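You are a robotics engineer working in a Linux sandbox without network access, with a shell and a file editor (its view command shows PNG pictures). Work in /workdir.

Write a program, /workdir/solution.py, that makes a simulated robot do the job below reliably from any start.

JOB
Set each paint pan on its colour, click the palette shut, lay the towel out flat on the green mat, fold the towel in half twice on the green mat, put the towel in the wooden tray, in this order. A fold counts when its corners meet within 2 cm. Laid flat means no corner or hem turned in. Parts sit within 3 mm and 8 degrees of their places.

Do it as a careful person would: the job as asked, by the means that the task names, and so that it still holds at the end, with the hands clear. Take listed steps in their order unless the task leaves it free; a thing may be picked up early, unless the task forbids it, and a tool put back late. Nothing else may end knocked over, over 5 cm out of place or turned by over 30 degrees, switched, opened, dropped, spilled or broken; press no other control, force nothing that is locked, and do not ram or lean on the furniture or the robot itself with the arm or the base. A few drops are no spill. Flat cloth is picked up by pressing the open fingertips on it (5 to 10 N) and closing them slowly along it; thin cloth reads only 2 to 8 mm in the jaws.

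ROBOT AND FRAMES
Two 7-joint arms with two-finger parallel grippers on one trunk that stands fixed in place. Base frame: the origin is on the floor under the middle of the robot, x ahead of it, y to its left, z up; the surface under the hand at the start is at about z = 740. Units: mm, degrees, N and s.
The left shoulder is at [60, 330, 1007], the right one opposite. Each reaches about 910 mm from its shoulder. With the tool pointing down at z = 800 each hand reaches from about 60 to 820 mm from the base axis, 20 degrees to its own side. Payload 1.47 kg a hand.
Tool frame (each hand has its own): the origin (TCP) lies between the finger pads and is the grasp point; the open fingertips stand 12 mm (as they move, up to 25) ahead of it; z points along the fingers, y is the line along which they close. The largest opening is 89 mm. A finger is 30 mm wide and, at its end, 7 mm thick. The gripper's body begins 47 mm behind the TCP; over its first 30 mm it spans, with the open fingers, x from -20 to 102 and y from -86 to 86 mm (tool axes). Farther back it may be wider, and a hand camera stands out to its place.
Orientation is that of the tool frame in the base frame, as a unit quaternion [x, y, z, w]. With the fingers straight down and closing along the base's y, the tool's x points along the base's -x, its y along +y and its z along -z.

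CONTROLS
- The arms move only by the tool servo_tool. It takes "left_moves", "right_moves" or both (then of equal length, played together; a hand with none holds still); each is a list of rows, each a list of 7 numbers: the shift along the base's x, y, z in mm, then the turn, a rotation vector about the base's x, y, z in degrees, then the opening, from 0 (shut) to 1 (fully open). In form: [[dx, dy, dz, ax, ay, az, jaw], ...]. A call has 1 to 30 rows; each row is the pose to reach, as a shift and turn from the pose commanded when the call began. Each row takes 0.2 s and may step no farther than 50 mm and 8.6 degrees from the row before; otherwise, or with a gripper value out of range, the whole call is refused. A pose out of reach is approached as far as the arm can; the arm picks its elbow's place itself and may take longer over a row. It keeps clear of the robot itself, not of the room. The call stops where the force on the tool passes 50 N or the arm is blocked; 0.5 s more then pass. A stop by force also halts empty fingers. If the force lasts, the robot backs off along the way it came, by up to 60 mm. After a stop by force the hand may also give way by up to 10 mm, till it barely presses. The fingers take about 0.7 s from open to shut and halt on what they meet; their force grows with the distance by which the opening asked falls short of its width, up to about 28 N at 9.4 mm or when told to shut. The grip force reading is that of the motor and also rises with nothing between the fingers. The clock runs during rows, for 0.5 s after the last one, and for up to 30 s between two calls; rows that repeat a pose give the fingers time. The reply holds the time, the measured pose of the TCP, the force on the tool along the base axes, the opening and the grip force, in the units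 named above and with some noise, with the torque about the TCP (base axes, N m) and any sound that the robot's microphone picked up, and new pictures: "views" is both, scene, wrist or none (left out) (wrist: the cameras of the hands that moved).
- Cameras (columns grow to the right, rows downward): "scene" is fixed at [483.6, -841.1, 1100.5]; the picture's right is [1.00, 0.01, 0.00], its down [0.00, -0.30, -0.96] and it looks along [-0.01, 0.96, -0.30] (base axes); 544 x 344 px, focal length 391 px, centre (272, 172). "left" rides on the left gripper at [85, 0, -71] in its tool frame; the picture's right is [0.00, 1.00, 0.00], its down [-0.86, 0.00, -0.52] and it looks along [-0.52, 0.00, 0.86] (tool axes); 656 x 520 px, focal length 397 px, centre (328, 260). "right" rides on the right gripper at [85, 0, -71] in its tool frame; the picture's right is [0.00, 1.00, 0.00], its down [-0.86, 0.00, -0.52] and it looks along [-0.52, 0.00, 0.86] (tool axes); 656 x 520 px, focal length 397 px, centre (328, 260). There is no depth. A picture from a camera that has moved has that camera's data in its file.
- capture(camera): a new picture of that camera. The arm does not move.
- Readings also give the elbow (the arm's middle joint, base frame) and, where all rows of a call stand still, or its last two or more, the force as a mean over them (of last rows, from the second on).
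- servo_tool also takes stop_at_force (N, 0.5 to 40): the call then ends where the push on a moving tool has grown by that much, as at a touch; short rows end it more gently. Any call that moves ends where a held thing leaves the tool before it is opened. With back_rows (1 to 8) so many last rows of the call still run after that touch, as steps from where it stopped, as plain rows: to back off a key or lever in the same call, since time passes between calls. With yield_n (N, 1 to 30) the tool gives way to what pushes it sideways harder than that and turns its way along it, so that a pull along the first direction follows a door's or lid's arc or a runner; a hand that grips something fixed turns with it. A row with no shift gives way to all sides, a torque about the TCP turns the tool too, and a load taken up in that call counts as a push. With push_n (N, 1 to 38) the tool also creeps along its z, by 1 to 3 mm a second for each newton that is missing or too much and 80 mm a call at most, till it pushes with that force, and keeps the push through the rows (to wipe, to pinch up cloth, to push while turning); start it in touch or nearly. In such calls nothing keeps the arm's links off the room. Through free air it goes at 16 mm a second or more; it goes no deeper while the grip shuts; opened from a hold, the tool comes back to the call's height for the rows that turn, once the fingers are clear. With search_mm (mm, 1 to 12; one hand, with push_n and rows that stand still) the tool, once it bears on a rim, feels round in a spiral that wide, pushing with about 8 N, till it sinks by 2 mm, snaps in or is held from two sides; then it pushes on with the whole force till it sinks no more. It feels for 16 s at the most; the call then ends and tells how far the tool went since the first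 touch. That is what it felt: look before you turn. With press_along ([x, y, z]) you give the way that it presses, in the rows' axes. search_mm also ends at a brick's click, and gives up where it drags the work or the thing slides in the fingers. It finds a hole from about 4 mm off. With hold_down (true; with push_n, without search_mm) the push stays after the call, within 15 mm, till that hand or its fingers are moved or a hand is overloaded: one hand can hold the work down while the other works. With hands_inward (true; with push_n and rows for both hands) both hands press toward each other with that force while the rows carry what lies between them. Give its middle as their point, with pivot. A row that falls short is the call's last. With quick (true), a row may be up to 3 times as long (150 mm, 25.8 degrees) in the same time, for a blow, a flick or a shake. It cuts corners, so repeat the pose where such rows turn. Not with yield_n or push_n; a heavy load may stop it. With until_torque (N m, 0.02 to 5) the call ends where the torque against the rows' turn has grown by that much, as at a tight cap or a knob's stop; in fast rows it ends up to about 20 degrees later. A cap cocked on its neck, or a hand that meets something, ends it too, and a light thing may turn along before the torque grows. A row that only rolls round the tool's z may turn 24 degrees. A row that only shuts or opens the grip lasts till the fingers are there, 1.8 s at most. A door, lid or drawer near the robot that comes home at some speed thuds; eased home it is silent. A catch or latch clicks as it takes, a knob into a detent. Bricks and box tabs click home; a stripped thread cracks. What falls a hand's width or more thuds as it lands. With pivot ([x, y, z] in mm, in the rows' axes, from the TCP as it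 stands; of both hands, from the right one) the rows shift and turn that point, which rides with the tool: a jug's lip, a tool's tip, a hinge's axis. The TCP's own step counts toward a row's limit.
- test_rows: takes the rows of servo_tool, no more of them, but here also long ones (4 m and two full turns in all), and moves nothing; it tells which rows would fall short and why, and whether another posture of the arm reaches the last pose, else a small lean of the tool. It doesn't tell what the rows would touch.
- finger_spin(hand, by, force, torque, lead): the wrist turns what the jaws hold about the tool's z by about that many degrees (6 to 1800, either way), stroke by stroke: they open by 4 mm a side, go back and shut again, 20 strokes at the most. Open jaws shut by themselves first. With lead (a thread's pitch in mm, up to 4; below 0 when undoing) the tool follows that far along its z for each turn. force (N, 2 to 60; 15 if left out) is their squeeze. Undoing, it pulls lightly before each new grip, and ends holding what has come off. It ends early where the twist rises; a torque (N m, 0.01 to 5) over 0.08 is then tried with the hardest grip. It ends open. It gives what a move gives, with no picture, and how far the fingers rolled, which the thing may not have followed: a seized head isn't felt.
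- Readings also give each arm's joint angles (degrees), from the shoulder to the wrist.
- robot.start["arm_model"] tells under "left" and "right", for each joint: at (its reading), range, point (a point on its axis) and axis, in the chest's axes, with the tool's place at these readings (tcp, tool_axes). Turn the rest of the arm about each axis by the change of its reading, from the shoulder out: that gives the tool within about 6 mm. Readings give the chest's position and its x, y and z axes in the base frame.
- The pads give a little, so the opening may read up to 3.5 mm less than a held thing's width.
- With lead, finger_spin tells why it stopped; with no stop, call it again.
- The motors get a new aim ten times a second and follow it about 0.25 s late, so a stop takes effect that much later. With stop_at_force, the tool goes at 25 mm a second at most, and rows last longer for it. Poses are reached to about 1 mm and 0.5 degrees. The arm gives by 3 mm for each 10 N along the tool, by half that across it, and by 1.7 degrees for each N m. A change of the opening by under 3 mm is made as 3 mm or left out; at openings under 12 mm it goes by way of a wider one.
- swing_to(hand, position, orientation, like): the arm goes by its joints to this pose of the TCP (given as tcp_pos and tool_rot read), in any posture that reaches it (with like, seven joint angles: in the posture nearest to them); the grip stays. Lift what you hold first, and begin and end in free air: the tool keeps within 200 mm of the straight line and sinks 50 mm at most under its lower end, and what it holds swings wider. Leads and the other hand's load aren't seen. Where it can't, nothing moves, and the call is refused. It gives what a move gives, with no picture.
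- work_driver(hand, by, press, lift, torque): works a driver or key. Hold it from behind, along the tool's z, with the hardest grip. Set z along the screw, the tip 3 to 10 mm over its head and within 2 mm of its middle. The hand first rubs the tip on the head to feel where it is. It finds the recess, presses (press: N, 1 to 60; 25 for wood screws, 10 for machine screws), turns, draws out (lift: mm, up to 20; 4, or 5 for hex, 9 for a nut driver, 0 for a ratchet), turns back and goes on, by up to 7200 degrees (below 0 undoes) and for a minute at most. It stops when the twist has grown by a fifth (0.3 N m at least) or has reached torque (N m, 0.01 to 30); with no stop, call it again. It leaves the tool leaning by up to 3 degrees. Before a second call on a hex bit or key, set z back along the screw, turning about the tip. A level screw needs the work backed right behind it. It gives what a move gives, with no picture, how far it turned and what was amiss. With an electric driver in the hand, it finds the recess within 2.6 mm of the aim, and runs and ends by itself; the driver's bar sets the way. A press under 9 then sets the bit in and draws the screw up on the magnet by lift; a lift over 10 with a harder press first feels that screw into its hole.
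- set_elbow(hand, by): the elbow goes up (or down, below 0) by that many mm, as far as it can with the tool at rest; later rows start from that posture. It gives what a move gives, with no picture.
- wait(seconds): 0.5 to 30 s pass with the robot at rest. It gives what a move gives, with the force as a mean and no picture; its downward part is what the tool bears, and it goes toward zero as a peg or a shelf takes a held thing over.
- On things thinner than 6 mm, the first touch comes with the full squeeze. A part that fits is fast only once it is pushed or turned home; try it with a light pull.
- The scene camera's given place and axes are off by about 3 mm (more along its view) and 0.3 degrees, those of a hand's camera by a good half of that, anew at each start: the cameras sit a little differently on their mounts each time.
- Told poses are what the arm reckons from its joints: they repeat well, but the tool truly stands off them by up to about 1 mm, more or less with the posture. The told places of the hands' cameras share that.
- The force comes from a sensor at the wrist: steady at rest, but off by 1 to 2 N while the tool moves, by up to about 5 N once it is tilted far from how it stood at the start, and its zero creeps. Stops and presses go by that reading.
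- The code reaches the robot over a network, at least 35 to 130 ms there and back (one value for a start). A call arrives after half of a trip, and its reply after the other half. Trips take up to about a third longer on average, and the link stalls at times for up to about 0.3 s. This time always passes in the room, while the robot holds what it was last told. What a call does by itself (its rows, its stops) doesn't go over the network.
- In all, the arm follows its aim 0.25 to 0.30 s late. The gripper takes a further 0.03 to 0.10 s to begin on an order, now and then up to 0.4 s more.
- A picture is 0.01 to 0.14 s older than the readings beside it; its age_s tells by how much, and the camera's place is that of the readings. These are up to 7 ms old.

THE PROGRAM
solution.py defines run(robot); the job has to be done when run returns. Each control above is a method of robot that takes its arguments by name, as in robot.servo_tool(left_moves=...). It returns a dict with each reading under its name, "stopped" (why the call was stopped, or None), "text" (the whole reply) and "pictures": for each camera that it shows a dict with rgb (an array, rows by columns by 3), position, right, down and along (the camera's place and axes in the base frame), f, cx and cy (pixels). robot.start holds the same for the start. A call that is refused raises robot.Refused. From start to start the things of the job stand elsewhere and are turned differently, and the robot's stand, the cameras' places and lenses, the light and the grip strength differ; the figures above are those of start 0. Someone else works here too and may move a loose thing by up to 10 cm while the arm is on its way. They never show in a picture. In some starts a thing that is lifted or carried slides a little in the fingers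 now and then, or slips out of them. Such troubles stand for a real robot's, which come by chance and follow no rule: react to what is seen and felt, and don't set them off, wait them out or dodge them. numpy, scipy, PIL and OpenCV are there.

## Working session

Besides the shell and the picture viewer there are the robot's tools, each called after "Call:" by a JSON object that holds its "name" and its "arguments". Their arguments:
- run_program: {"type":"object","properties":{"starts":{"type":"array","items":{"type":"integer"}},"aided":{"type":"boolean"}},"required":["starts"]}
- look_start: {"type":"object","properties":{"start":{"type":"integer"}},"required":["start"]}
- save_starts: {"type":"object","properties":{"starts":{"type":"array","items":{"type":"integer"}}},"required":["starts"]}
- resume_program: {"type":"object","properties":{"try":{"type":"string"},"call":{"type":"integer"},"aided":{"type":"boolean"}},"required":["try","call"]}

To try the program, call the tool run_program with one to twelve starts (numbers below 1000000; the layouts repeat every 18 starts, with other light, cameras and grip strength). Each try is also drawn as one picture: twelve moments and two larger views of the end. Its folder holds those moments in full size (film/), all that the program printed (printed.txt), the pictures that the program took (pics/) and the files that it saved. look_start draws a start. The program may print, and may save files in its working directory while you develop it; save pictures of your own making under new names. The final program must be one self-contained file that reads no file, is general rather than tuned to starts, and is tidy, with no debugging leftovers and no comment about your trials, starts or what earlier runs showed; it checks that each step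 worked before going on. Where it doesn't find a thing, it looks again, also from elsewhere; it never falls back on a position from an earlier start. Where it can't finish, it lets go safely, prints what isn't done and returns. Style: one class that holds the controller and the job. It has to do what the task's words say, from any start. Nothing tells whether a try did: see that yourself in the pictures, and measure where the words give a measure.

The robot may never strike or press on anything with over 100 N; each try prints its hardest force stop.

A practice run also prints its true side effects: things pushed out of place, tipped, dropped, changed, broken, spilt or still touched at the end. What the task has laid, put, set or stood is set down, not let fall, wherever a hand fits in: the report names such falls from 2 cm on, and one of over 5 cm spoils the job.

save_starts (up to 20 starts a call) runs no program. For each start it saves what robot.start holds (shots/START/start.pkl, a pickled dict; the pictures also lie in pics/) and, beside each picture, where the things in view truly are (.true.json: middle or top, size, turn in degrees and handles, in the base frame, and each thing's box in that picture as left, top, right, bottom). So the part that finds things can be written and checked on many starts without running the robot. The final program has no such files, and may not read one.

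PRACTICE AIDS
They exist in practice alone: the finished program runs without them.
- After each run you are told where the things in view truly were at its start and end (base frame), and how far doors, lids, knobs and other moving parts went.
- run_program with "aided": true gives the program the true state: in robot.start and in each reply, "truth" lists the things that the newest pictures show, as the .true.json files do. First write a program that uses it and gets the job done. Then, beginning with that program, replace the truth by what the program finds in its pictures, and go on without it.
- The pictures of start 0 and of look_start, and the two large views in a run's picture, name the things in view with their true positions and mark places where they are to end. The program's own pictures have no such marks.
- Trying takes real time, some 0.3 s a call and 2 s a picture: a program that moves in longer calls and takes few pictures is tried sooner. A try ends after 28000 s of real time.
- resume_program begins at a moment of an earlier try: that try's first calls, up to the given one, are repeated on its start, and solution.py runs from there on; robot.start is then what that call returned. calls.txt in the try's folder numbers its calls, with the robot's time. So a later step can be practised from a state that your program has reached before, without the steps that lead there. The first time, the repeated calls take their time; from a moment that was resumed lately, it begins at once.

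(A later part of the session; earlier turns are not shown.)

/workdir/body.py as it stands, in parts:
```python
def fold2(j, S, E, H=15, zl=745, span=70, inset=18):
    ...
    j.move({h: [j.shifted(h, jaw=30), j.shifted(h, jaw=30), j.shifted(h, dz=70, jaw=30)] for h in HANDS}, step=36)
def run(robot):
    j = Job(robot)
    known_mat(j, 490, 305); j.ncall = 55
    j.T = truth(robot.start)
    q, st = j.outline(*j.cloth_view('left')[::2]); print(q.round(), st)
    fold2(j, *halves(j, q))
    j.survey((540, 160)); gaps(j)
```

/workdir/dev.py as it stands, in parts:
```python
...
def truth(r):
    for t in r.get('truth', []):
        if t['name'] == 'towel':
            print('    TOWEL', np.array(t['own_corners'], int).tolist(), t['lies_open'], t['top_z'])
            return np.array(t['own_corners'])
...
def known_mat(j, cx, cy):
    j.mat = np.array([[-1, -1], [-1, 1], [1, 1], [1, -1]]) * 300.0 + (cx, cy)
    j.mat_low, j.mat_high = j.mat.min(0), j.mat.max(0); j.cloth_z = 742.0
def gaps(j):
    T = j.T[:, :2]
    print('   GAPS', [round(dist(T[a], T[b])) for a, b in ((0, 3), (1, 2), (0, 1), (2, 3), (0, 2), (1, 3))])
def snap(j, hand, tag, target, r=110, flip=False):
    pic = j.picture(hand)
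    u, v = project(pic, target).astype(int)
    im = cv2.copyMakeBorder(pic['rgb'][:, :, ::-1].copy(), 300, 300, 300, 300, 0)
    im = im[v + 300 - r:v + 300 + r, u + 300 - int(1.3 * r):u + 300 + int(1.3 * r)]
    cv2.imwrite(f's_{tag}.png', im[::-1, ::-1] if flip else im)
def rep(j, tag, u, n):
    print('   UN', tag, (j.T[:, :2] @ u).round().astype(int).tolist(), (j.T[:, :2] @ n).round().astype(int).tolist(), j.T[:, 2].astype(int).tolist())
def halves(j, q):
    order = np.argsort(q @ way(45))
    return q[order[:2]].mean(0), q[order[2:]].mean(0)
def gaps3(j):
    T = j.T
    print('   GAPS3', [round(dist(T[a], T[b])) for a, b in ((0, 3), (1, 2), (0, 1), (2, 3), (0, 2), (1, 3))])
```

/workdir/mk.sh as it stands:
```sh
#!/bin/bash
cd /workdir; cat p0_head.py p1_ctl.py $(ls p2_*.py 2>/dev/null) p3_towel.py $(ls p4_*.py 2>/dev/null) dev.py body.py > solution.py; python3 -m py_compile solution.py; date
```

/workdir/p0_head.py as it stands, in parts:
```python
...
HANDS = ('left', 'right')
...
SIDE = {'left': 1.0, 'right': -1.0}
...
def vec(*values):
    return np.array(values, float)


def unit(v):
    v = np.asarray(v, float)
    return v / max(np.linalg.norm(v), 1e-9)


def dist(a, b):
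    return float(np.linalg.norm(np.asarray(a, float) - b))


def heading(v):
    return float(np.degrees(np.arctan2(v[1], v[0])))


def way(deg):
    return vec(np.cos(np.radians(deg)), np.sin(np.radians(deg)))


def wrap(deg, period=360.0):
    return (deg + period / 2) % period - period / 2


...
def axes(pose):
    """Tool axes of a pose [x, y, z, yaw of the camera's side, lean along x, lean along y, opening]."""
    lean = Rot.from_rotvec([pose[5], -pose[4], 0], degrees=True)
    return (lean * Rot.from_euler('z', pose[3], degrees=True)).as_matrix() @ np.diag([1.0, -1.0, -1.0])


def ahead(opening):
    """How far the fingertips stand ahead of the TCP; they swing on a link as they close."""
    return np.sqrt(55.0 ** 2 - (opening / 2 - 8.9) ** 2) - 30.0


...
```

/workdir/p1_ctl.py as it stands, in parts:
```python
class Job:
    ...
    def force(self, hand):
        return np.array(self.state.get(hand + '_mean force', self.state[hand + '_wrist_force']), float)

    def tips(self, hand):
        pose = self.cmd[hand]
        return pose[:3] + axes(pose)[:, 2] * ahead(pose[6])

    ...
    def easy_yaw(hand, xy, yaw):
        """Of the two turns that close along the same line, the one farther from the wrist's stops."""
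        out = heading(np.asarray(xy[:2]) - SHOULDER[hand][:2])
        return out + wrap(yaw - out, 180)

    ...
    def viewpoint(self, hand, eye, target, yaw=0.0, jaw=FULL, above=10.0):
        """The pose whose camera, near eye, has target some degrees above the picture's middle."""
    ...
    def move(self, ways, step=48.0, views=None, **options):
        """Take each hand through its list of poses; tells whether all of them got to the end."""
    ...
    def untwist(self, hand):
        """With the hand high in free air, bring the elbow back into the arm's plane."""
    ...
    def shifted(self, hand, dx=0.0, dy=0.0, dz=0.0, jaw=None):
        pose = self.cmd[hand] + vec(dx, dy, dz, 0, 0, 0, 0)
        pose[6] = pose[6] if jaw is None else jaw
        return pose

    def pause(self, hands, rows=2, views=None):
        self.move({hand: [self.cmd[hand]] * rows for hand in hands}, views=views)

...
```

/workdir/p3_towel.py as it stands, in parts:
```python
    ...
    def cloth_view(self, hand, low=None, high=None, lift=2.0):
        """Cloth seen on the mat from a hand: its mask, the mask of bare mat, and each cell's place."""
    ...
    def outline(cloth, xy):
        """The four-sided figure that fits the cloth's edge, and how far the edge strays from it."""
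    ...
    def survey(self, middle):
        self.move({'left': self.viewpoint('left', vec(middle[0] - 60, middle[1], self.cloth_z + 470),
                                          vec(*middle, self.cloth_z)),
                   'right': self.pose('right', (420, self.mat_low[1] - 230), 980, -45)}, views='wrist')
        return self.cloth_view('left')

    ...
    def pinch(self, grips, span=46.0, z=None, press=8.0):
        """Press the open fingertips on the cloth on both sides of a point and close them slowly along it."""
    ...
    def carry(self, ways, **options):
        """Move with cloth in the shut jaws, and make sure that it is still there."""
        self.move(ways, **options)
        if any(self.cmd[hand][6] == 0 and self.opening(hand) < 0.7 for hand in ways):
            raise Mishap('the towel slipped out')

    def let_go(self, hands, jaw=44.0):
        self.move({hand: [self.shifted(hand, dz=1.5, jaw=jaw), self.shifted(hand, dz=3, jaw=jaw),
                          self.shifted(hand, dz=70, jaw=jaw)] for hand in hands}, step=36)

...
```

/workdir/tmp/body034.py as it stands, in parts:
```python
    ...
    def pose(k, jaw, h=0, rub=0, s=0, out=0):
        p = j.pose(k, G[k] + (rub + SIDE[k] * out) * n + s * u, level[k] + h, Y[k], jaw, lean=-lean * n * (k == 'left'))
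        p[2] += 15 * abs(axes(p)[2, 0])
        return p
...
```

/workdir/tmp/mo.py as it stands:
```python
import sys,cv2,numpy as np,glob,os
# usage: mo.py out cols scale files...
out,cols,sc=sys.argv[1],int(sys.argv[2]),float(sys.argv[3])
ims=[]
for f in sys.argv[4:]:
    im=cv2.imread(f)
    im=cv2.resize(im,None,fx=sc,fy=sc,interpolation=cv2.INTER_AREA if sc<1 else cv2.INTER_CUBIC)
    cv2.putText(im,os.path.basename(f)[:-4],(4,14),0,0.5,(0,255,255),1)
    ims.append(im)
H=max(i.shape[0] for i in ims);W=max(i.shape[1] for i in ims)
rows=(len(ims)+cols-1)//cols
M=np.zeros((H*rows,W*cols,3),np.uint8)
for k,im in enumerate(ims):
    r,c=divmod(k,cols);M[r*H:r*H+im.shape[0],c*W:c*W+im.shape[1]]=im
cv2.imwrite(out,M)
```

Call:
{"name": "resume_program", "arguments": {"try": "034_start0", "call": 55, "aided": true}}

```text
start 0: the program ran to its end; ended at 164 s after 10 calls; force stops 0; side effects: none; picture: runs/037_start0/film.png
truly, at the start (base frame, mm): pocket palette middle [465.0, -110.0, 745.0], turned -90.0 degrees; paint pan middle [521.0, -86.0, 747.0], turned -2.0 degrees; paint pan middle [461.0, -230.0, 747.0], turned 122.0 degrees; paint pan middle [640.0, -126.0, 747.0], turned -105.0 degrees; paint pan middle [531.0, -196.0, 747.0], turned -78.0 degrees; paint pan middle [614.0, -45.0, 747.0], turned 100.0 degrees; paint pan middle [585.0, -139.0, 747.0], turned -96.0 degrees; paint pan middle [679.0, -187.0, 747.0], turned -143.0 degrees; palette lid middle [585.0, -259.0, 750.0], turned -178.0 degrees; towel middle [754.0, -119.0, 758.0], its own corners [[761.0, -69.0, 754.0], [821.0, -216.0, 741.0], [757.0, -147.0, 772.0], [662.0, -9.0, 741.0]], 26% lying open; green mat top [490.0, 305.0, 742.0], turned 90.0 degrees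; cloth tray top [318.0, -150.0, 745.0], turned -90.0 degrees; wooden tray middle [318.0, -150.0, 752.0], turned -90.0 degrees
truly, at the end (base frame, mm): pocket palette middle [465.0, -110.0, 745.0], turned -90.0 degrees; paint pan middle [521.0, -86.0, 747.0], turned -2.0 degrees; paint pan middle [461.0, -230.0, 747.0], turned 122.0 degrees; paint pan middle [640.0, -126.0, 747.0], turned -105.0 degrees; paint pan middle [531.0, -196.0, 747.0], turned -78.0 degrees; paint pan middle [614.0, -45.0, 747.0], turned 100.0 degrees; paint pan middle [585.0, -139.0, 747.0], turned -96.0 degrees; paint pan middle [679.0, -187.0, 747.0], turned -143.0 degrees; palette lid middle [585.0, -259.0, 750.0], turned -178.0 degrees; towel middle [578.0, 121.0, 747.0], its own corners [[556.0, 242.0, 753.0], [561.0, 220.0, 743.0], [530.0, 223.0, 743.0], [555.0, 234.0, 753.0]], 27% lying open; green mat top [490.0, 305.0, 742.0], turned 90.0 degrees; cloth tray top [318.0, -150.0, 745.0], turned -90.0 degrees; wooden tray middle [318.0, -150.0, 752.0], turned -90.0 degrees
    TOWEL [[377, 403, 748], [664, 134, 743], [668, 125, 743], [392, 399, 751]] 0.52 755.0
[[569.  26.]
 [673. 132.]
 [382. 416.]
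 [284. 305.]] 10.522116003910387
[56 servo t=138.9 +2.7 real 3] l 541.3 288.7 829.8 47.1 -0 0.1 69.6 F[0.0,0.2,0.0] g0 q[-1,13,6,53]
[57 servo t=143.2 +4.3 real 7] r 437.4 176.6 758 -132.8 0.1 0 84 F[-0.4,-0.6,3.1] g1 q[69,48,-21,174]
[58 servo t=146.3 +3.1 real 14] r 438.4 176.8 768.6 -133 0.1 0.3 4.4 F[-0.4,-1.1,4.9] g7 q[69,47,-22,174]
[59 servo t=148.1 +1.8 real 9] l 515.5 260.3 763.3 47.1 -0 0.1 69.6 F[-0.8,0.0,2.1] g1 q[1,19,6,59] r 436.8 176.1 781.3 -133 -0 0.1 4.4 F[0.0,0.2,0.0] g7 q[70,46,-22,174]
    TOWEL [[366, 370, 748], [633, 123, 743], [636, 113, 743], [382, 370, 752]] 0.46 783.0
[60 servo t=149.8 +1.7 real 8] l 516 260.4 769.9 47.1 -0 0.1 27.2 F[-0.5,-0.4,1.1] g0 q[1,18,6,59]
    TOWEL [[396, 374, 748], [633, 147, 743], [637, 132, 743], [408, 374, 750]] 0.43 784.0
   UN b [-34, -362, -375, -43] [544, 540, 531, 552] [748, 743, 743, 750]
[61 servo t=151.7 +1.9 real 10] l 515.8 260.3 769.8 47.1 0.1 0.2 4.4 F[0.0,-0.2,2.6] g8 q[1,18,6,58]
    TOWEL [[401, 376, 748], [633, 150, 743], [638, 134, 743], [408, 376, 747]] 0.43 785.0
   UN d [-36, -360, -375, -41] [549, 542, 533, 553] [748, 743, 743, 747]
[62 servo t=155.5 +3.8 real 20] l 472.6 302 970.9 47 -0 0.1 4.4 F[-0.6,-0.2,0.1] g7 q[-105,26,117,71] r 392.3 216.4 971.8 -132.9 -0 0.1 4.4 F[-0.2,0.4,0.3] g7 q[88,45,-52,175]
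    TOWEL [[477, 316, 785], [490, 283, 788], [472, 281, 767], [469, 313, 787]] 0.06 977.0
   UN go [-133, -165, -153, -129] [557, 541, 528, 549] [785, 788, 767, 787]
   GAPS3 [9, 28, 36, 38, 40, 37]
[63 servo t=159.2 +3.7 real 20] l 666.3 121.4 780.6 47 -0.2 0.2 4.4 F[0.2,-0.4,2.6] g8 q[-11,56,44,87] r 586.5 35.6 781.2 -132.9 -0.1 0.2 4.4 F[0.1,0.5,1.3] g7 q[66,56,-46,145]
    TOWEL [[556, 242, 753], [561, 220, 743], [530, 223, 744], [555, 234, 753]] 0.24 787.0
   UN go [-241, -260, -235, -246] [556, 544, 525, 550] [753, 743, 744, 753]
   GAPS3 [8, 31, 25, 29, 33, 18]
[64 servo t=161.0 +1.8 real 8] l 665.9 120.9 850.2 47 -0 0.1 29.6 F[0.2,-0.1,0.0] g0 q[-12,50,48,86] r 585.7 35.5 850.4 -133 -0 0.1 30.4 F[0.1,0.2,0.1] g0 q[66,50,-49,147]
[65 servo t=164.2 +3.2 real 4] l 438.6 160.2 1108.9 -0.1 28.4 0.1 88.8 F[-0.5,-0.3,-1.0] g0 q[-95,42,143,61] r 420.6 -224.9 1004.7 -45.2 -0.1 0.1 30.4 F[-0.3,0.2,-0.1] g0 q[80,-35,-51,86]
    TOWEL [[556, 242, 753], [561, 220, 743], [530, 223, 743], [555, 234, 753]] 0.27 773.0
   GAPS [8, 31, 23, 27, 32, 15]
```

```bash
cd /workdir; python3 tmp/mo.py tmp/m.png 4 1.0 runs/037_start0/s_{a,b,d,e}.png
```

```text
(no output)
```

View /workdir/tmp/m.png

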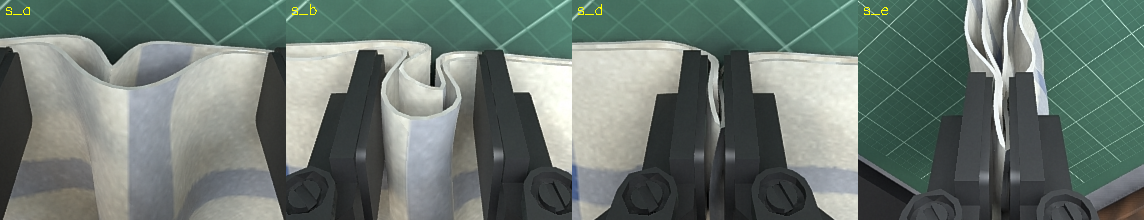

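```bash
cd /workdir; cp body.py tmp/body037.py; python3 - <<'EOF'
s=open('body.py').read()
s=s[:s.index('def run(')]+'''
def stamp(j, S, E):
    n = unit(E - S); a = heading(n); u = way(a + 90)
    ways = {}
    for h in HANDS:
        yaw = heading(SIDE[h] * u); yaw = j.easy_yaw(h, S, yaw) if h == 'left' else yaw
        yaw = 135 if h == 'left' else -45
        yaw += wrap(heading(u) - yaw, 180)
        P = lambda s, z: j.pose(h, S + 5 * n + SIDE[h] * s * u, z, yaw, 0)
        ways[h] = [P(68, 800)]
        for s in (68, 98, 128, 158, 186):
            ways[h] += [P(s, 760), P(s, 742), P(s, 742), P(s, 742), P(s, 760)]
        ways[h] += [P(186, 830)]
    j.move({h: w[:1] for h, w in ways.items()})
    j.move({h: w[1:5] for h, w in ways.items()})
    j.move({h: w[5:] for h, w in ways.items()})
def run(robot):
    j = Job(robot)
    known_mat(j, 490, 305); j.ncall = 55
    j.T = truth(robot.start)
    q, st = j.outline(*j.cloth_view('left')[::2]); print(q.round(), st)
    stamp(j, *halves(j, q))
    q, st = j.outline(*j.survey((480, 220))[::2]); print(q.round(), st); gaps3(j)
    j.untwist('left')
    fold2(j, *halves(j, q))
    j.survey((540, 160)); gaps(j)
'''
open('body.py','w').write(s)
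EOF
./mk.sh
```

```text
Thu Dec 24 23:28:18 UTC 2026
```

Call:
{"name": "resume_program", "arguments": {"try": "034_start0", "call": 55, "aided": true}}

```text
start 0: the program ran to its end; ended at 180 s after 14 calls; force stops 0; side effects: none; picture: runs/038_start0/film.png
truly, at the start (base frame, mm): pocket palette middle [465.0, -110.0, 745.0], turned -90.0 degrees; paint pan middle [521.0, -86.0, 747.0], turned -2.0 degrees; paint pan middle [461.0, -230.0, 747.0], turned 122.0 degrees; paint pan middle [640.0, -126.0, 747.0], turned -105.0 degrees; paint pan middle [531.0, -196.0, 747.0], turned -78.0 degrees; paint pan middle [614.0, -45.0, 747.0], turned 100.0 degrees; paint pan middle [585.0, -139.0, 747.0], turned -96.0 degrees; paint pan middle [679.0, -187.0, 747.0], turned -143.0 degrees; palette lid middle [585.0, -259.0, 750.0], turned -178.0 degrees; towel middle [754.0, -119.0, 758.0], its own corners [[761.0, -69.0, 754.0], [821.0, -216.0, 741.0], [757.0, -147.0, 772.0], [662.0, -9.0, 741.0]], 26% lying open; green mat top [490.0, 305.0, 742.0], turned 90.0 degrees; cloth tray top [318.0, -150.0, 745.0], turned -90.0 degrees; wooden tray middle [318.0, -150.0, 752.0], turned -90.0 degrees
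truly, at the end (base frame, mm): pocket palette middle [465.0, -110.0, 745.0], turned -90.0 degrees; paint pan middle [521.0, -86.0, 747.0], turned -2.0 degrees; paint pan middle [461.0, -230.0, 747.0], turned 122.0 degrees; paint pan middle [640.0, -126.0, 747.0], turned -105.0 degrees; paint pan middle [531.0, -196.0, 747.0], turned -78.0 degrees; paint pan middle [614.0, -45.0, 747.0], turned 100.0 degrees; paint pan middle [585.0, -139.0, 747.0], turned -96.0 degrees; paint pan middle [679.0, -187.0, 747.0], turned -143.0 degrees; palette lid middle [585.0, -259.0, 750.0], turned -178.0 degrees; towel middle [579.0, 124.0, 748.0], its own corners [[555.0, 241.0, 751.0], [582.0, 189.0, 743.0], [529.0, 231.0, 743.0], [555.0, 228.0, 753.0]], 27% lying open; green mat top [490.0, 305.0, 742.0], turned 90.0 degrees; cloth tray top [318.0, -150.0, 745.0], turned -90.0 degrees; wooden tray middle [318.0, -150.0, 752.0], turned -90.0 degrees
33, 743], [668, 125, 743], [392, 398, 751]] 0.52 754.0
[[569.  25.]
 [673. 132.]
 [382. 415.]
 [282. 304.]] 11.550993235068042
   GAPS3 [16, 9, 393, 388, 401, 380]
[60 servo t=154.1 +2.1 real 2] l 541.8 287.9 830.9 46.8 -0.1 -0 69.6 F[0.4,0.0,0.5] g0 q[0,13,5,52]
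[61 servo t=158.4 +4.3 real 6] r 436.2 176 757.6 -132.9 0.2 0.1 84.8 F[-0.6,-0.4,3.2] g1 q[70,48,-21,174]
[62 servo t=161.4 +3.0 real 14] r 437.6 176.2 768.6 -133.1 0.4 -0.1 4.4 F[-0.6,-1.1,5.1] g5 q[71,47,-24,173]
[63 servo t=163.3 +1.9 real 10] l 515.2 259.7 763.4 46.7 0 -0.1 70 F[-0.3,-0.4,1.3] g0 q[3,19,5,58] r 436.2 175.5 781.3 -133.1 0.2 -0.2 4.4 F[0.1,0.2,-0.3] g6 q[71,46,-24,174]
    TOWEL [[365, 369, 748], [632, 123, 743], [635, 114, 743], [380, 369, 751]] 0.45 785.0
[64 servo t=165.0 +1.7 real 9] l 515.4 260.1 769.9 47 -0 0.1 26.8 F[-0.5,-0.3,1.1] g1 q[3,18,5,58]
    TOWEL [[394, 373, 747], [631, 146, 743], [636, 130, 743], [408, 373, 750]] 0.43 785.0
   UN b [-33, -361, -376, -43] [542, 537, 529, 551] [747, 743, 743, 750]
[65 servo t=166.9 +1.9 real 10] l 515.2 259.9 769.6 47 0.1 0 4.8 F[0.1,-0.4,2.3] g6 q[3,18,5,58]
    TOWEL [[403, 375, 747], [631, 168, 743], [638, 139, 743], [409, 375, 747]] 0.42 786.0
   UN d [-38, -346, -371, -43] [549, 554, 537, 553] [747, 743, 743, 747]
[66 servo t=170.7 +3.8 real 21] l 471.8 301.3 970.7 47 -0 0.1 4.8 F[-0.6,0.2,-0.2] g5 q[-106,25,118,70] r 391.8 215.4 971.2 -133.1 0.2 -0.2 4.4 F[-0.4,0.1,0.3] g6 q[88,44,-51,175]
    TOWEL [[475, 317, 786], [510, 287, 805], [479, 283, 765], [464, 315, 789]] 0.06 979.0
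   UN go [-131, -177, -157, -124] [556, 558, 534, 547] [786, 805, 765, 789]
   GAPS3 [12, 51, 50, 43, 40, 56]
[67 servo t=174.5 +3.8 real 20] l 665.7 121.2 780.5 47 -0.1 0.2 4.8 F[0.0,-0.4,0.6] g6 q[-11,56,46,88] r 585.1 35.4 780.6 -133 0 -0.1 4.4 F[-0.3,0.4,1.2] g6 q[66,56,-45,145]
    TOWEL [[555, 241, 752], [582, 188, 743], [529, 231, 743], [556, 228, 753]] 0.23 789.0
   UN go [-241, -297, -229, -251] [555, 535, 530, 546] [752, 743, 743, 753]
   GAPS3 [13, 68, 60, 29, 29, 49]
[68 servo t=176.5 +2.0 real 7] l 665.6 121.1 850.5 47 -0 0.1 30 F[0.1,0.2,0.2] g0 q[-13,51,49,86] r 584.5 34.6 850.5 -133.1 0.2 -0.1 30.4 F[-0.1,-0.1,0.1] g0 q[67,50,-48,147]
[69 servo t=179.6 +3.1 real 5] l 438.3 160 1108.6 0 28.4 0.2 88.8 F[-0.5,-0.1,-0.1] g0 q[-95,42,143,61] r 420.6 -224.7 1004.4 -44.7 0.3 0.5 30.4 F[0.5,-0.1,0.2] g0 q[79,-35,-51,85]
    TOWEL [[555, 241, 751], [582, 189, 743], [529, 231, 743], [555, 228, 753]] 0.27 770.0
   GAPS [13, 68, 59, 26, 28, 47]
```

```bash
cd /workdir; python3 tmp/mo.py tmp/m.png 4 1.0 runs/038_start0/s_{a,b,d,e}.png
```

```text
(no output)
```

View /workdir/tmp/m.png

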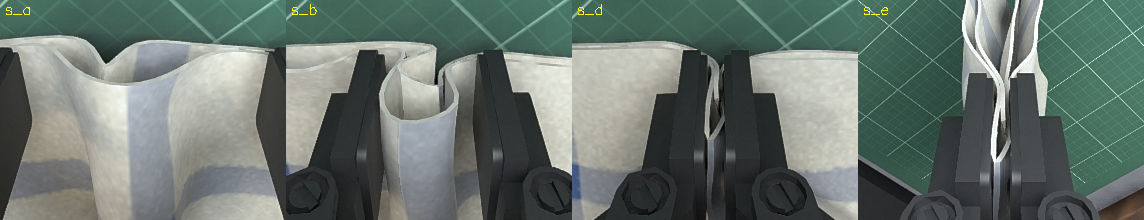

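```bash
cd /workdir; cat > body.py <<'EOF'
def fold1(j, q, Sx=430):
    R, L = (q[0] + q[1]) / 2, (q[2] + q[3]) / 2
    u = unit(L - R)
    a0 = heading(u)
    R, L = R + 16 * u, L - 16 * u
    j.pinch({'right': (R, a0 - 180), 'left': (L, a0 - 180)})
    half = dist(R, L) / 2 + 1.5
    mid = (R + L) / 2
    def both(c, ang, h):
        u = way(ang)
        return {'right': j.pose('right', c - half * u, j.cloth_z + h, ang - 180), 'left': j.pose('left', c + half * u, j.cloth_z + h, ang - 180)}
    ang = 90
    n = way(ang - 90)
    S = vec(Sx, mid[1])
    def go(P, ang, **kw):
        j.carry({h: [p[h] for p in P] for h in HANDS}, views='scene', **kw)
        gaps3(j)
    go([both(mid, a0, 60), both(mid, a0, 155), both(mid, a0, 155)] + [both(S + 165 * n, ang, 155)] * 3, ang, step=30)
    go([both(S + 130 * n, ang, 120), both(S + 35 * n, ang, 30), both(S, ang, 6)], ang, step=22)
    j.let_go(['right'], 30)
    return S, half

def turn(j, V, half):
    u, n = vec(0, -1), vec(1, 0)
    d = way(36)
    r = half - 4
    arc = [j.pose('left', V - r * np.cos(np.radians(t)) * u, 748 + r * np.sin(np.radians(t)), -90 + 126 * t / 122, 0, lean=-20 * d * max(0, t - 60) / 62) for t in np.linspace(15, 122, 8)]
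    F = axes(arc[-1]); tip = arc[-1][:3] + F[:, 2] * ahead(0)
    hem = tip - 16 * F[:, 0] + 52 * unit(F[:, 2] + (0, 0, -0.4))
    def R(depth, jaw):
        p = j.pose('right', hem[:2], hem[2], 36, jaw, lean=62 * d)
        p[:3] += axes(p)[:, 2] * (depth + ahead(jaw) - ahead(0))
        return p
    j.move({'right': [j.shifted('right', dy=-100, dz=40), R(-130, 60)]})
    j.carry({'left': arc + arc[-1:] * 3, 'right': [R(-130, 60)] * 8 + [R(-60, 60)] * 3}, step=30, views='both'); gaps3(j)
    snap(j, 'right', 'a', hem, 200)
    j.move({'right': [R(22, 60)] * 2}, step=25, views='both')
    snap(j, 'right', 'b', hem, 200)
    j.move({'right': [R(22, 30), R(22, 0), R(22, 0)]}, views='both'); gaps3(j)
    snap(j, 'right', 'c', hem, 200)
    up = j.shifted('left', jaw=24); up2 = up.copy(); up2[:3] -= 70 * F[:, 2]
    j.move({'left': [up, up2]}, step=30)
    j.move({'left': j.viewpoint('left', vec(V[0] + 20, V[1] + 30, 1180), vec(V[0] + 60, V[1] - 110, 742))})
    yB = V[1] - half - 15
    P = lambda y, h, lean, yaw=180: j.pose('right', (V[0] + 52, y), 742 + h, yaw, 0, lean=lean * way(90))
    j.carry({'right': [P(V[1] - 115, 125, 45)] * 2, 'left': j.cmd['left']}, step=25, views='both'); gaps3(j)
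    snap(j, 'left', 'd', vec(V[0] + 52, V[1] - 100, 780), 200)
    j.carry({'right': [P(V[1] - 150, 80, 50), P(yB + 26, 40, 50), P(yB + 22, 14, 50)], 'left': j.cmd['left']}, step=20, views='both'); gaps3(j)
    snap(j, 'left', 'e', vec(V[0] + 52, V[1] - 100, 750), 200)
    o = j.shifted('right', dz=4, jaw=16); o2 = o + vec(0, -45, 25, 0, 0, 0, 0)
    j.move({'right': [o, o, o2, o2 + vec(0, -40, 80, 0, 0, 0, 0)], 'left': j.cmd['left']}, step=[20, 20, 15, 40], views='both'); gaps3(j); gaps(j)
    snap(j, 'left', 'f', vec(V[0] + 52, V[1] - 100, 750), 200)

def run(robot):
    j = Job(robot)
    known_mat(j, 490, 305); j.ncall = 48
    j.T = truth(robot.start)
    q, st = j.outline(*j.cloth_view('left')[::2]); print(q.round(), st)
    for h in HANDS: j.untwist(h)
    S, half = fold1(j, q)
    print(S, half)
    turn(j, S, half)
EOF
./mk.sh
```

```text
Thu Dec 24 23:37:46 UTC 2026
```

Call:
{"name": "resume_program", "arguments": {"try": "026_start0", "call": 48, "aided": true}}

```text
start 0: the program ran to its end; ended at 158 s after 15 calls; force stops 0; side effects: none; picture: runs/039_start0/film.png
truly, at the start (base frame, mm): pocket palette middle [465.0, -110.0, 745.0], turned -90.0 degrees; paint pan middle [521.0, -86.0, 747.0], turned -2.0 degrees; paint pan middle [461.0, -230.0, 747.0], turned 122.0 degrees; paint pan middle [640.0, -126.0, 747.0], turned -105.0 degrees; paint pan middle [531.0, -196.0, 747.0], turned -78.0 degrees; paint pan middle [614.0, -45.0, 747.0], turned 100.0 degrees; paint pan middle [585.0, -139.0, 747.0], turned -96.0 degrees; paint pan middle [679.0, -187.0, 747.0], turned -143.0 degrees; palette lid middle [585.0, -259.0, 750.0], turned -178.0 degrees; towel middle [754.0, -119.0, 758.0], its own corners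 [[761.0, -69.0, 754.0], [821.0, -216.0, 741.0], [757.0, -147.0, 772.0], [662.0, -9.0, 741.0]], 26% lying open; green mat top [490.0, 305.0, 742.0], turned 90.0 degrees; cloth tray top [318.0, -150.0, 745.0], turned -90.0 degrees; wooden tray middle [318.0, -150.0, 752.0], turned -90.0 degrees
truly, at the end (base frame, mm): pocket palette middle [465.0, -110.0, 745.0], turned -90.0 degrees; paint pan middle [521.0, -86.0, 747.0], turned -2.0 degrees; paint pan middle [461.0, -230.0, 747.0], turned 122.0 degrees; paint pan middle [640.0, -126.0, 747.0], turned -105.0 degrees; paint pan middle [531.0, -196.0, 747.0], turned -78.0 degrees; paint pan middle [614.0, -45.0, 747.0], turned 100.0 degrees; paint pan middle [585.0, -139.0, 747.0], turned -96.0 degrees; paint pan middle [679.0, -187.0, 747.0], turned -143.0 degrees; palette lid middle [585.0, -259.0, 750.0], turned -178.0 degrees; towel middle [494.0, 119.0, 754.0], its own corners [[498.0, 48.0, 746.0], [566.0, 46.0, 743.0], [562.0, 42.0, 743.0], [520.0, 53.0, 747.0]], 21% lying open; green mat top [490.0, 305.0, 742.0], turned 90.0 degrees; cloth tray top [318.0, -150.0, 745.0], turned -90.0 degrees; wooden tray middle [318.0, -150.0, 752.0], turned -90.0 degrees
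769]] 0.08 911.0
   GAPS3 [14, 14, 392, 380, 394, 378]
[53 servo t=129.2 +2.9 real 14] l 430.1 409.9 772.9 -89.8 0.2 0.4 2.4 F[0.5,-0.1,0.4] g28 q[-6,5,-5,-102] r 429.8 46.4 772.7 -89.7 0.2 0.4 2.4 F[0.3,0.3,1.0] g28 q[44,27,1,135]
    TOWEL [[562, 426, 743], [561, 34, 743], [558, 30, 743], [545, 409, 748]] 0.5 762.0
   GAPS3 [25, 5, 392, 379, 396, 375]
[54 servo t=130.6 +1.4 real 6] r 429.5 45.7 842.9 -89.7 0.3 0.5 30.4 F[-0.6,-0.4,0.0] g0 q[43,19,1,135]
[430.         228.36085129] 182.0194671088557
[55 servo t=135.5 +4.9 real 18] r 297.1 37.2 926.3 36.4 49.7 36.3 60.4 F[-0.3,0.0,0.4] g0 q[-18,-62,75,88]
[56 servo t=141.1 +5.6 real 31] l 437.1 138.3 921.6 36.1 -16.4 -11.9 2.4 F[0.4,0.4,-0.1] g28 q[1,2,17,47] r 347.4 73.7 894.1 36.2 49.8 36.3 60.4 F[-0.0,0.6,0.3] g0 q[-39,-67,90,89]
    TOWEL [[386, 131, 778], [565, 47, 743], [562, 43, 743], [396, 138, 782]] 0.24 917.0
   GAPS3 [13, 5, 201, 195, 200, 196]
[57 servo t=142.8 +1.7 real 6] r 405.6 116.7 854.8 36.3 49.6 36.3 60.4 F[0.1,0.1,0.3] g0 q[-55,-72,100,88]
    TOWEL [[385, 131, 778], [565, 47, 743], [562, 43, 743], [396, 139, 783]] 0.24 917.0
[58 servo t=144.5 +1.7 real 7] r 405.6 116.6 854.8 36.2 49.7 36.1 2.8 F[0.1,0.0,0.2] g28 q[-55,-72,100,88]
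    TOWEL [[389, 124, 778], [565, 47, 743], [562, 43, 743], [399, 132, 783]] 0.24 917.0
   GAPS3 [14, 5, 195, 190, 194, 191]
[59 servo t=146.2 +1.7 real 7] l 456 152.8 988.1 36.1 -16.2 -11.9 23.6 F[0.3,0.6,-0.1] g0 q[0,1,15,47]
[60 servo t=148.5 +2.3 real 9] l 405.5 230.3 1081.9 0.1 26.4 -18.1 88.8 F[-0.4,0.0,-0.9] g0 q[3,-47,4,-2]
[61 servo t=153.3 +4.8 real 34] l 405.6 230.1 1082.1 0.2 26.4 -17.9 88.8 F[-0.6,0.2,-0.9] g0 q[3,-47,4,-1] r 482.2 96.1 884.1 179.9 0.2 44.9 2.8 F[0.0,0.1,0.0] g28 q[-114,-60,116,-22]
    TOWEL [[511, 76, 828], [565, 47, 743], [562, 42, 743], [513, 93, 837]] 0.21 917.0
   GAPS3 [19, 6, 105, 118, 105, 117]
[62 servo t=155.6 +2.3 real 14] l 405.6 230.1 1082.2 0.2 26.4 -17.9 88.8 F[-0.3,0.2,-1.0] g0 q[3,-47,4,-1] r 482.2 34.8 771.8 180.3 -0.1 50.1 2.8 F[0.2,0.4,0.4] g28 q[-125,-66,130,-48]
    TOWEL [[500, 45, 747], [566, 47, 743], [562, 42, 743], [521, 53, 748]] 0.2 801.0
   GAPS3 [22, 6, 66, 43, 62, 46]
[63 servo t=158.1 +2.5 real 9] l 405.7 230 1082.1 0.2 26.4 -18.1 88.8 F[-0.2,0.1,-1.0] g0 q[3,-47,4,-1] r 481.5 -50.4 880.2 180.1 0.3 49.9 15.6 F[-0.2,0.3,-0.1] g0 q[-132,-46,129,-48]
    TOWEL [[498, 48, 746], [566, 46, 743], [562, 42, 743], [520, 53, 747]] 0.21 788.0
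   GAPS3 [23, 6, 68, 44, 64, 47]
   GAPS [23, 6, 68, 43, 64, 47]
```

```bash
cd /workdir; python3 tmp/mo.py tmp/m.png 3 0.75 runs/039_start0/s_*.png
```

```text
(no output)
```

View /workdir/tmp/m.png

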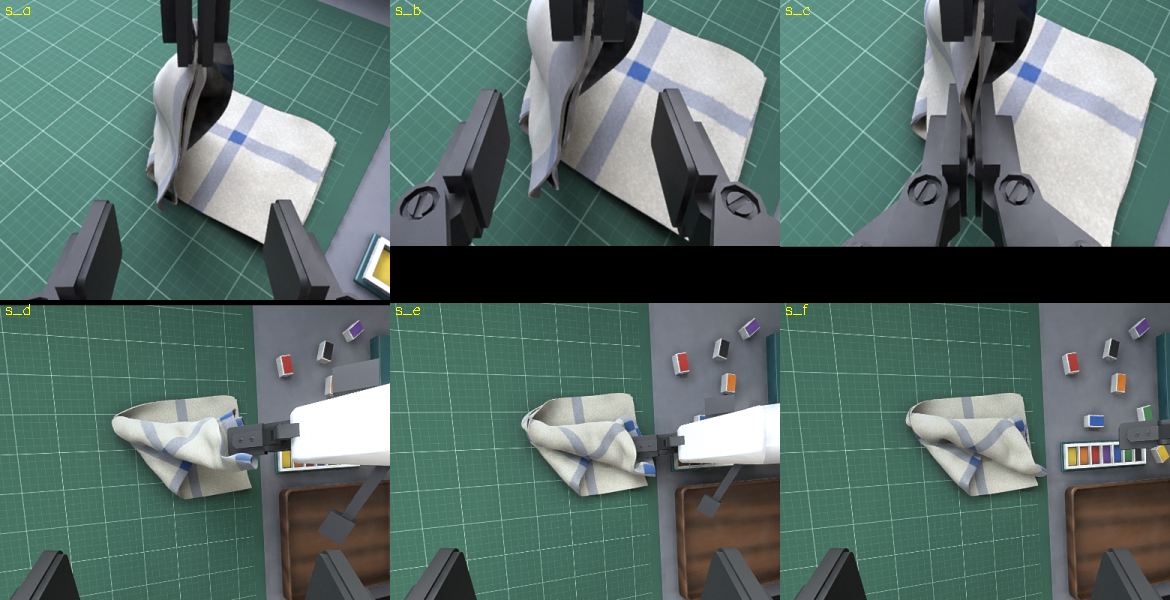

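```bash
cd /workdir; cp body.py tmp/body039.py; cat > body.py <<'EOF'
def fold2(j, S, E, d=30, span=42, band=17, tilt=5):
    n = unit(E - S); a = heading(n); u = way(a + 90)
    I = E - d * n + band * u
    lev = [743.0]
    def L(jaw, h=0, rub=0):
        return j.pose('left', I + jaw / 2 * n + rub * u, lev[0] + h, a + 90, jaw, lean=-tilt * n)
    j.move({'left': [L(span, 60), L(span, 14), L(span, 5)] + [L(span)] * 3}, step=[48] + [30] * 5, views='wrist')
    snap(j, 'left', 'a', vec(*I, 750), 110)
    lev[0] -= np.clip(0.3 * (7 - j.force('left')[2]), -6, 6)
    for tag, ws in (('b', (42, 35, 28, 21, 21)), ('c', (14, 7, 0, 0, 0))):
        j.move({'left': [L(w, 0, 0.6 * (-1) ** i) for i, w in enumerate(ws)]}, views='wrist')
        rep(j, tag, u, n); gaps3(j)
        snap(j, 'left', tag, vec(*I, 750), 110)
    G = {'left': I + 2 * n, 'right': S + 14 * n + 3 * u}
    Y = {'left': a + 90, 'right': a - 180}
    j.move({'left': j.pose('left', G['left'], 746, Y['left'], 0, lean=-18 * n)})
    j.pinch({'right': (G['right'], a - 180)}, span=56, press=7)
    P = lambda s, h: {k: j.pose(k, G[k] + s * u + SIDE[k] * n, 742 + h, Y[k], 0, lean=-18 * n * (k == 'left')) for k in HANDS}
    def go(ps, **kw):
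        j.carry({h: [p[h] for p in ps] for h in HANDS}, views='both', **kw)
        rep(j, 'go', u, n); gaps3(j)
    go([P(0, 5)])
    snap(j, 'left', 'd', j.tips('left'), 110)
    go([P(0, 100), P(60, 215), P(60, 215), P(60, 215)], step=30)
    snap(j, 'left', 'e', j.tips('left'), 110)
    go([P(20, 180), P(-70, 145), P(-130, 100), P(-180, 55), P(-205, 14)], step=25)
    j.move({h: [j.shifted(h, jaw=26), j.shifted(h, jaw=26), j.shifted(h, dz=70, jaw=26)] for h in HANDS}, step=36)
def run(robot):
    j = Job(robot)
    known_mat(j, 490, 305); j.ncall = 55
    j.T = truth(robot.start)
    q, st = j.outline(*j.cloth_view('left')[::2]); print(q.round(), st)
    fold2(j, *halves(j, q))
    j.survey((540, 160)); gaps(j)
EOF
./mk.sh
```

```text
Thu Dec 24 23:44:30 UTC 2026
```

Call:
{"name": "resume_program", "arguments": {"try": "034_start0", "call": 55, "aided": true}}

```text
start 0: the program ran to its end; ended at 169 s after 11 calls; force stops 0; side effects: none; picture: runs/040_start0/film.png
truly, at the start (base frame, mm): pocket palette middle [465.0, -110.0, 745.0], turned -90.0 degrees; paint pan middle [521.0, -86.0, 747.0], turned -2.0 degrees; paint pan middle [461.0, -230.0, 747.0], turned 122.0 degrees; paint pan middle [640.0, -126.0, 747.0], turned -105.0 degrees; paint pan middle [531.0, -196.0, 747.0], turned -78.0 degrees; paint pan middle [614.0, -45.0, 747.0], turned 100.0 degrees; paint pan middle [585.0, -139.0, 747.0], turned -96.0 degrees; paint pan middle [679.0, -187.0, 747.0], turned -143.0 degrees; palette lid middle [585.0, -259.0, 750.0], turned -178.0 degrees; towel middle [754.0, -119.0, 758.0], its own corners [[761.0, -69.0, 754.0], [821.0, -216.0, 741.0], [757.0, -147.0, 772.0], [662.0, -9.0, 741.0]], 26% lying open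; green mat top [490.0, 305.0, 742.0], turned 90.0 degrees; cloth tray top [318.0, -150.0, 745.0], turned -90.0 degrees; wooden tray middle [318.0, -150.0, 752.0], turned -90.0 degrees
truly, at the end (base frame, mm): pocket palette middle [465.0, -110.0, 745.0], turned -90.0 degrees; paint pan middle [521.0, -86.0, 747.0], turned -2.0 degrees; paint pan middle [461.0, -230.0, 747.0], turned 122.0 degrees; paint pan middle [640.0, -126.0, 747.0], turned -105.0 degrees; paint pan middle [531.0, -196.0, 747.0], turned -78.0 degrees; paint pan middle [614.0, -45.0, 747.0], turned 100.0 degrees; paint pan middle [585.0, -139.0, 747.0], turned -96.0 degrees; paint pan middle [679.0, -187.0, 747.0], turned -143.0 degrees; palette lid middle [585.0, -259.0, 750.0], turned -178.0 degrees; towel middle [533.0, 116.0, 753.0], its own corners [[540.0, 239.0, 743.0], [550.0, 234.0, 743.0], [465.0, 143.0, 743.0], [439.0, 185.0, 749.0]], 30% lying open; green mat top [490.0, 305.0, 742.0], turned 90.0 degrees; cloth tray top [318.0, -150.0, 745.0], turned -90.0 degrees; wooden tray middle [318.0, -150.0, 752.0], turned -90.0 degrees
-3.5 19.2 F[0.7,0.0,3.0] g1 q[-12,18,18,145]
    TOWEL [[378, 402, 748], [664, 135, 743], [668, 126, 743], [393, 398, 751]] 0.51 755.0
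   UN b [-2, -393, -402, -15] [552, 552, 548, 559] [748, 743, 743, 751]
   GAPS3 [16, 10, 391, 387, 400, 378]
[58 servo t=145.1 +1.7 real 7] l 498.2 264.7 769.1 136.7 -3.1 -3.5 2 F[1.7,0.3,6.3] g9 q[-11,17,18,145]
    TOWEL [[381, 398, 748], [659, 142, 743], [665, 131, 743], [396, 394, 751]] 0.5 758.0
   UN c [-7, -385, -396, -20] [551, 554, 550, 558] [748, 743, 743, 751]
   GAPS3 [16, 13, 378, 376, 390, 364]
[59 servo t=146.2 +1.1 real 4] l 500.9 269.7 769 136.8 -12.5 -13.1 2 F[0.5,0.3,1.6] g9 q[-20,24,23,134]
[60 servo t=150.4 +4.2 real 16] r 435.1 178.4 765.8 -133.1 0.2 0.1 56 F[-0.1,-0.5,3.5] g0 q[71,47,-22,174]
[61 servo t=152.9 +2.5 real 13] r 435.6 178.9 769.2 -133 0.3 0.2 3.2 F[-0.6,-0.7,6.0] g12 q[70,47,-22,174]
[62 servo t=153.7 +0.8 real 6] l 502.1 270.9 770.2 137 -12.6 -13.1 2 F[-0.2,-0.7,0.4] g9 q[-20,24,23,134] r 433.6 178.1 771.6 -133 0.2 0.2 2.8 F[0.4,1.1,0.6] g10 q[71,47,-23,174]
    TOWEL [[362, 373, 747], [643, 132, 743], [648, 120, 743], [376, 373, 752]] 0.47 765.0
   UN go [-10, -380, -392, -20] [520, 535, 530, 529] [747, 743, 743, 752]
   GAPS3 [15, 13, 370, 372, 382, 360]
[63 servo t=156.7 +3.0 real 17] l 458.1 312 979.8 137 -12.5 -13.2 2 F[-0.4,-0.7,0.2] g9 q[-26,-3,21,127] r 389.9 218.8 981 -132.9 0.2 -0.2 2.4 F[0.2,0.9,0.2] g10 q[88,46,-53,175]
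    TOWEL [[453, 351, 810], [488, 280, 780], [422, 217, 743], [382, 255, 745]] 0.13 973.0
   UN go [-91, -165, -160, -105] [566, 538, 447, 447] [810, 780, 743, 745]
   GAPS3 [136, 98, 85, 55, 153, 114]
[64 servo t=161.2 +4.5 real 24] l 652 130.8 780 136.8 -12.5 -13.2 2 F[-0.3,-0.6,0.1] g9 q[-1,52,22,152] r 583.6 37.7 781.2 -132.9 0.1 -0.3 2.4 F[0.5,0.9,1.7] g10 q[67,57,-47,145]
    TOWEL [[540, 239, 743], [550, 234, 744], [466, 142, 743], [442, 184, 748]] 0.29 783.0
   UN go [-231, -242, -244, -197] [543, 546, 422, 436] [743, 744, 743, 748]
   GAPS3 [112, 125, 11, 49, 122, 119]
[65 servo t=163.2 +2.0 real 8] l 650.9 130.7 848.7 136.8 -12.6 -13.1 26 F[0.1,-0.2,-0.9] g0 q[-3,47,25,153] r 583.8 37.1 850.6 -132.9 0.1 -0.3 25.6 F[-0.1,-0.2,-0.2] g0 q[67,51,-50,147]
[66 servo t=168.5 +5.3 real 8] l 439.2 160.2 1109.1 -0 28.2 0 88.8 F[-0.4,-0.5,-0.3] g0 q[-5,-36,27,18] r 420.5 -224.7 1005 -45 0.1 0.2 25.6 F[-0.3,0.1,0.1] g0 q[81,-36,-52,87]
    TOWEL [[540, 239, 743], [550, 234, 743], [465, 143, 743], [439, 185, 749]] 0.3 782.0
   GAPS [115, 125, 11, 49, 122, 121]
```

```bash
cd /workdir; python3 -c "
import cv2,glob
f=sorted(glob.glob('runs/040_start0/v*'))[-1]; cv2.imwrite('runs/040_start0/s_z.png',cv2.imread(f)[100:320,310:596])"; python3 tmp/mo.py tmp/m.png 3 1.2 runs/040_start0/s_*.png
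```

```text
(no output)
```

View /workdir/tmp/m.png

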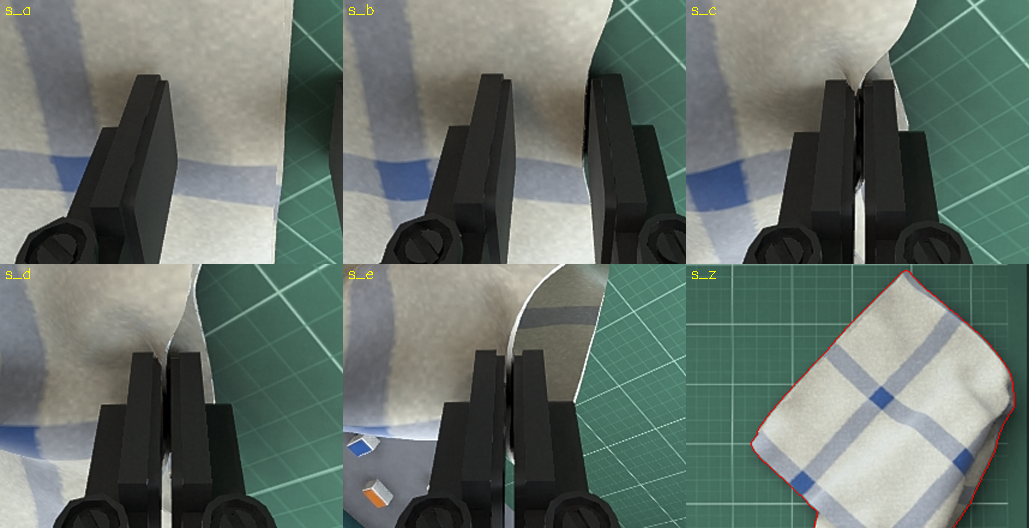

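```bash
cd /workdir; cp body.py tmp/body040.py; python3 - <<'EOF'
s=open('body.py').read()
s=s.replace("d=30, span=42, band=17, tilt=5","d=54, span=46, band=15, tilt=0")
s=s.replace("(('b', (42, 35, 28, 21, 21)), ('c', (14, 7, 0, 0, 0)))","(('b', (46, 38, 30, 22, 22)), ('c', (14, 7, 0, 0, 0)))")
s=s.replace("j.pose('left', I + jaw / 2 * n + rub * u","j.pose('left', I + span / 2 * n + rub * u")
s=s.replace("G = {'left': I + 2 * n, 'right': S + 14 * n + 3 * u}","G = {'left': I + span / 2 * n, 'right': S + (14 + 16) * n + 3 * u}")
s=s.replace("lean=-18 * n","lean=-28 * n")
s=s.replace("    j.pinch({'right'","    j.pause(['right'],1,views='wrist')\n    j.pinch({'right'")
open('body.py','w').write(s)
EOF
./mk.sh
```

```text
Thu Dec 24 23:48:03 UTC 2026
```

Call:
{"name": "resume_program", "arguments": {"try": "034_start0", "call": 55, "aided": true}}

```text
start 0: the program ran to its end; ended at 169 s after 12 calls; force stops 0; side effects: none; picture: runs/041_start0/film.png
truly, at the start (base frame, mm): pocket palette middle [465.0, -110.0, 745.0], turned -90.0 degrees; paint pan middle [521.0, -86.0, 747.0], turned -2.0 degrees; paint pan middle [461.0, -230.0, 747.0], turned 122.0 degrees; paint pan middle [640.0, -126.0, 747.0], turned -105.0 degrees; paint pan middle [531.0, -196.0, 747.0], turned -78.0 degrees; paint pan middle [614.0, -45.0, 747.0], turned 100.0 degrees; paint pan middle [585.0, -139.0, 747.0], turned -96.0 degrees; paint pan middle [679.0, -187.0, 747.0], turned -143.0 degrees; palette lid middle [585.0, -259.0, 750.0], turned -178.0 degrees; towel middle [754.0, -119.0, 758.0], its own corners [[761.0, -69.0, 754.0], [821.0, -216.0, 741.0], [757.0, -147.0, 772.0], [662.0, -9.0, 741.0]], 26% lying open; green mat top [490.0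, 305.0, 742.0], turned 90.0 degrees; cloth tray top [318.0, -150.0, 745.0], turned -90.0 degrees; wooden tray middle [318.0, -150.0, 752.0], turned -90.0 degrees
truly, at the end (base frame, mm): pocket palette middle [465.0, -110.0, 745.0], turned -90.0 degrees; paint pan middle [521.0, -86.0, 747.0], turned -2.0 degrees; paint pan middle [461.0, -230.0, 747.0], turned 122.0 degrees; paint pan middle [640.0, -126.0, 747.0], turned -105.0 degrees; paint pan middle [531.0, -196.0, 747.0], turned -78.0 degrees; paint pan middle [614.0, -45.0, 747.0], turned 100.0 degrees; paint pan middle [585.0, -139.0, 747.0], turned -96.0 degrees; paint pan middle [679.0, -187.0, 747.0], turned -143.0 degrees; palette lid middle [585.0, -259.0, 750.0], turned -178.0 degrees; towel middle [566.0, 130.0, 750.0], its own corners [[549.0, 255.0, 743.0], [613.0, 242.0, 749.0], [452.0, 200.0, 743.0], [456.0, 183.0, 754.0]], 31% lying open; green mat top [490.0, 305.0, 742.0], turned 90.0 degrees; cloth tray top [318.0, -150.0, 745.0], turned -90.0 degrees; wooden tray middle [318.0, -150.0, 752.0], turned -90.0 degrees
 GAPS3 [14, 10, 386, 384, 395, 375]
[58 servo t=145.3 +1.8 real 10] l 497 260.8 768.8 136.8 0.1 0.1 2.8 F[0.1,-1.0,6.1] g21 q[-16,17,24,156]
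    TOWEL [[393, 404, 747], [662, 141, 743], [666, 131, 743], [398, 402, 746]] 0.47 761.0
   UN c [-11, -387, -397, -16] [564, 555, 550, 565] [747, 743, 743, 746]
   GAPS3 [5, 11, 376, 381, 386, 371]
[59 servo t=146.8 +1.5 real 9] l 505.2 270.1 770.5 137.1 -18.7 -20.6 2.4 F[1.4,0.3,6.0] g20 q[-31,32,32,134]
[60 servo t=147.6 +0.8 real 4] r 419.6 -224.7 1005.2 -44.9 -0 -0.1 30 F[0.0,0.2,0.1] g0 q[17,-19,0,61]
    TOWEL [[393, 404, 746], [662, 141, 743], [666, 132, 743], [398, 402, 745]] 0.47 764.0
[61 servo t=152.4 +4.8 real 19] r 446.2 190.8 765.6 -133.1 0.3 0.2 56.4 F[-0.3,-0.5,3.6] g0 q[70,51,-23,174]
[62 servo t=154.9 +2.5 real 12] r 446.1 191.6 769.1 -133 0.1 0.3 10 F[0.7,1.6,5.0] g27 q[70,50,-23,174]
[63 servo t=155.7 +0.8 real 5] l 504.8 269.1 770.4 136.8 -19.2 -20.5 2.4 F[0.2,-1.3,6.1] g21 q[-31,32,32,134] r 444.7 190.5 771.4 -133 0 0 10 F[1.3,3.0,0.0] g27 q[70,50,-23,174]
    TOWEL [[379, 385, 749], [644, 131, 743], [646, 122, 743], [384, 384, 748]] 0.44 767.0
   UN go [-14, -381, -389, -18] [540, 535, 530, 543] [749, 743, 743, 748]
   GAPS3 [5, 9, 367, 371, 375, 363]
[64 servo t=158.6 +2.9 real 17] l 460.3 310.7 978.1 136.8 -19.4 -20.6 2.4 F[-1.2,-1.3,0.4] g20 q[-43,4,36,127] r 400.7 230.1 981.5 -133.1 0.1 0 7.6 F[0.8,1.8,0.1] g20 q[85,51,-56,175]
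    TOWEL [[468, 365, 824], [522, 301, 800], [439, 259, 743], [399, 271, 758]] 0.12 976.0
   UN go [-93, -176, -144, -107] [586, 576, 489, 470] [824, 800, 743, 758]
   GAPS3 [134, 109, 87, 44, 137, 133]
[65 servo t=162.3 +3.7 real 25] l 653.9 129.9 777.5 136.7 -19.3 -20.5 2.4 F[0.0,-0.4,0.4] g21 q[-6,61,30,150] r 595.1 49.6 781.5 -133.1 -0 0.1 7.6 F[0.0,1.1,0.8] g21 q[66,61,-50,145]
    TOWEL [[552, 251, 743], [612, 241, 748], [454, 200, 743], [457, 184, 754]] 0.3 777.0
   UN go [-232, -283, -195, -208] [560, 594, 456, 446] [743, 748, 743, 754]
   GAPS3 [117, 163, 61, 20, 110, 165]
[66 servo t=164.1 +1.8 real 8] l 653.7 130.6 847.2 136.8 -19.3 -20.5 26.4 F[0.1,0.5,-0.7] g0 q[-7,56,33,153] r 594.1 48.6 850.7 -133.1 0.1 0 25.6 F[-0.2,0.3,0.4] g0 q[66,55,-52,147]
[67 servo t=168.6 +4.5 real 6] l 438.7 159.9 1108.4 -0.1 28.4 0.1 88.8 F[-0.5,-0.2,-0.7] g0 q[-17,-41,35,10] r 420.7 -224.5 1005.7 -45 0.4 0.2 25.6 F[-0.1,0.3,0.0] g0 q[83,-38,-53,88]
    TOWEL [[549, 255, 743], [613, 242, 749], [452, 200, 743], [456, 183, 754]] 0.31 777.0
   GAPS [118, 166, 65, 17, 112, 168]
```

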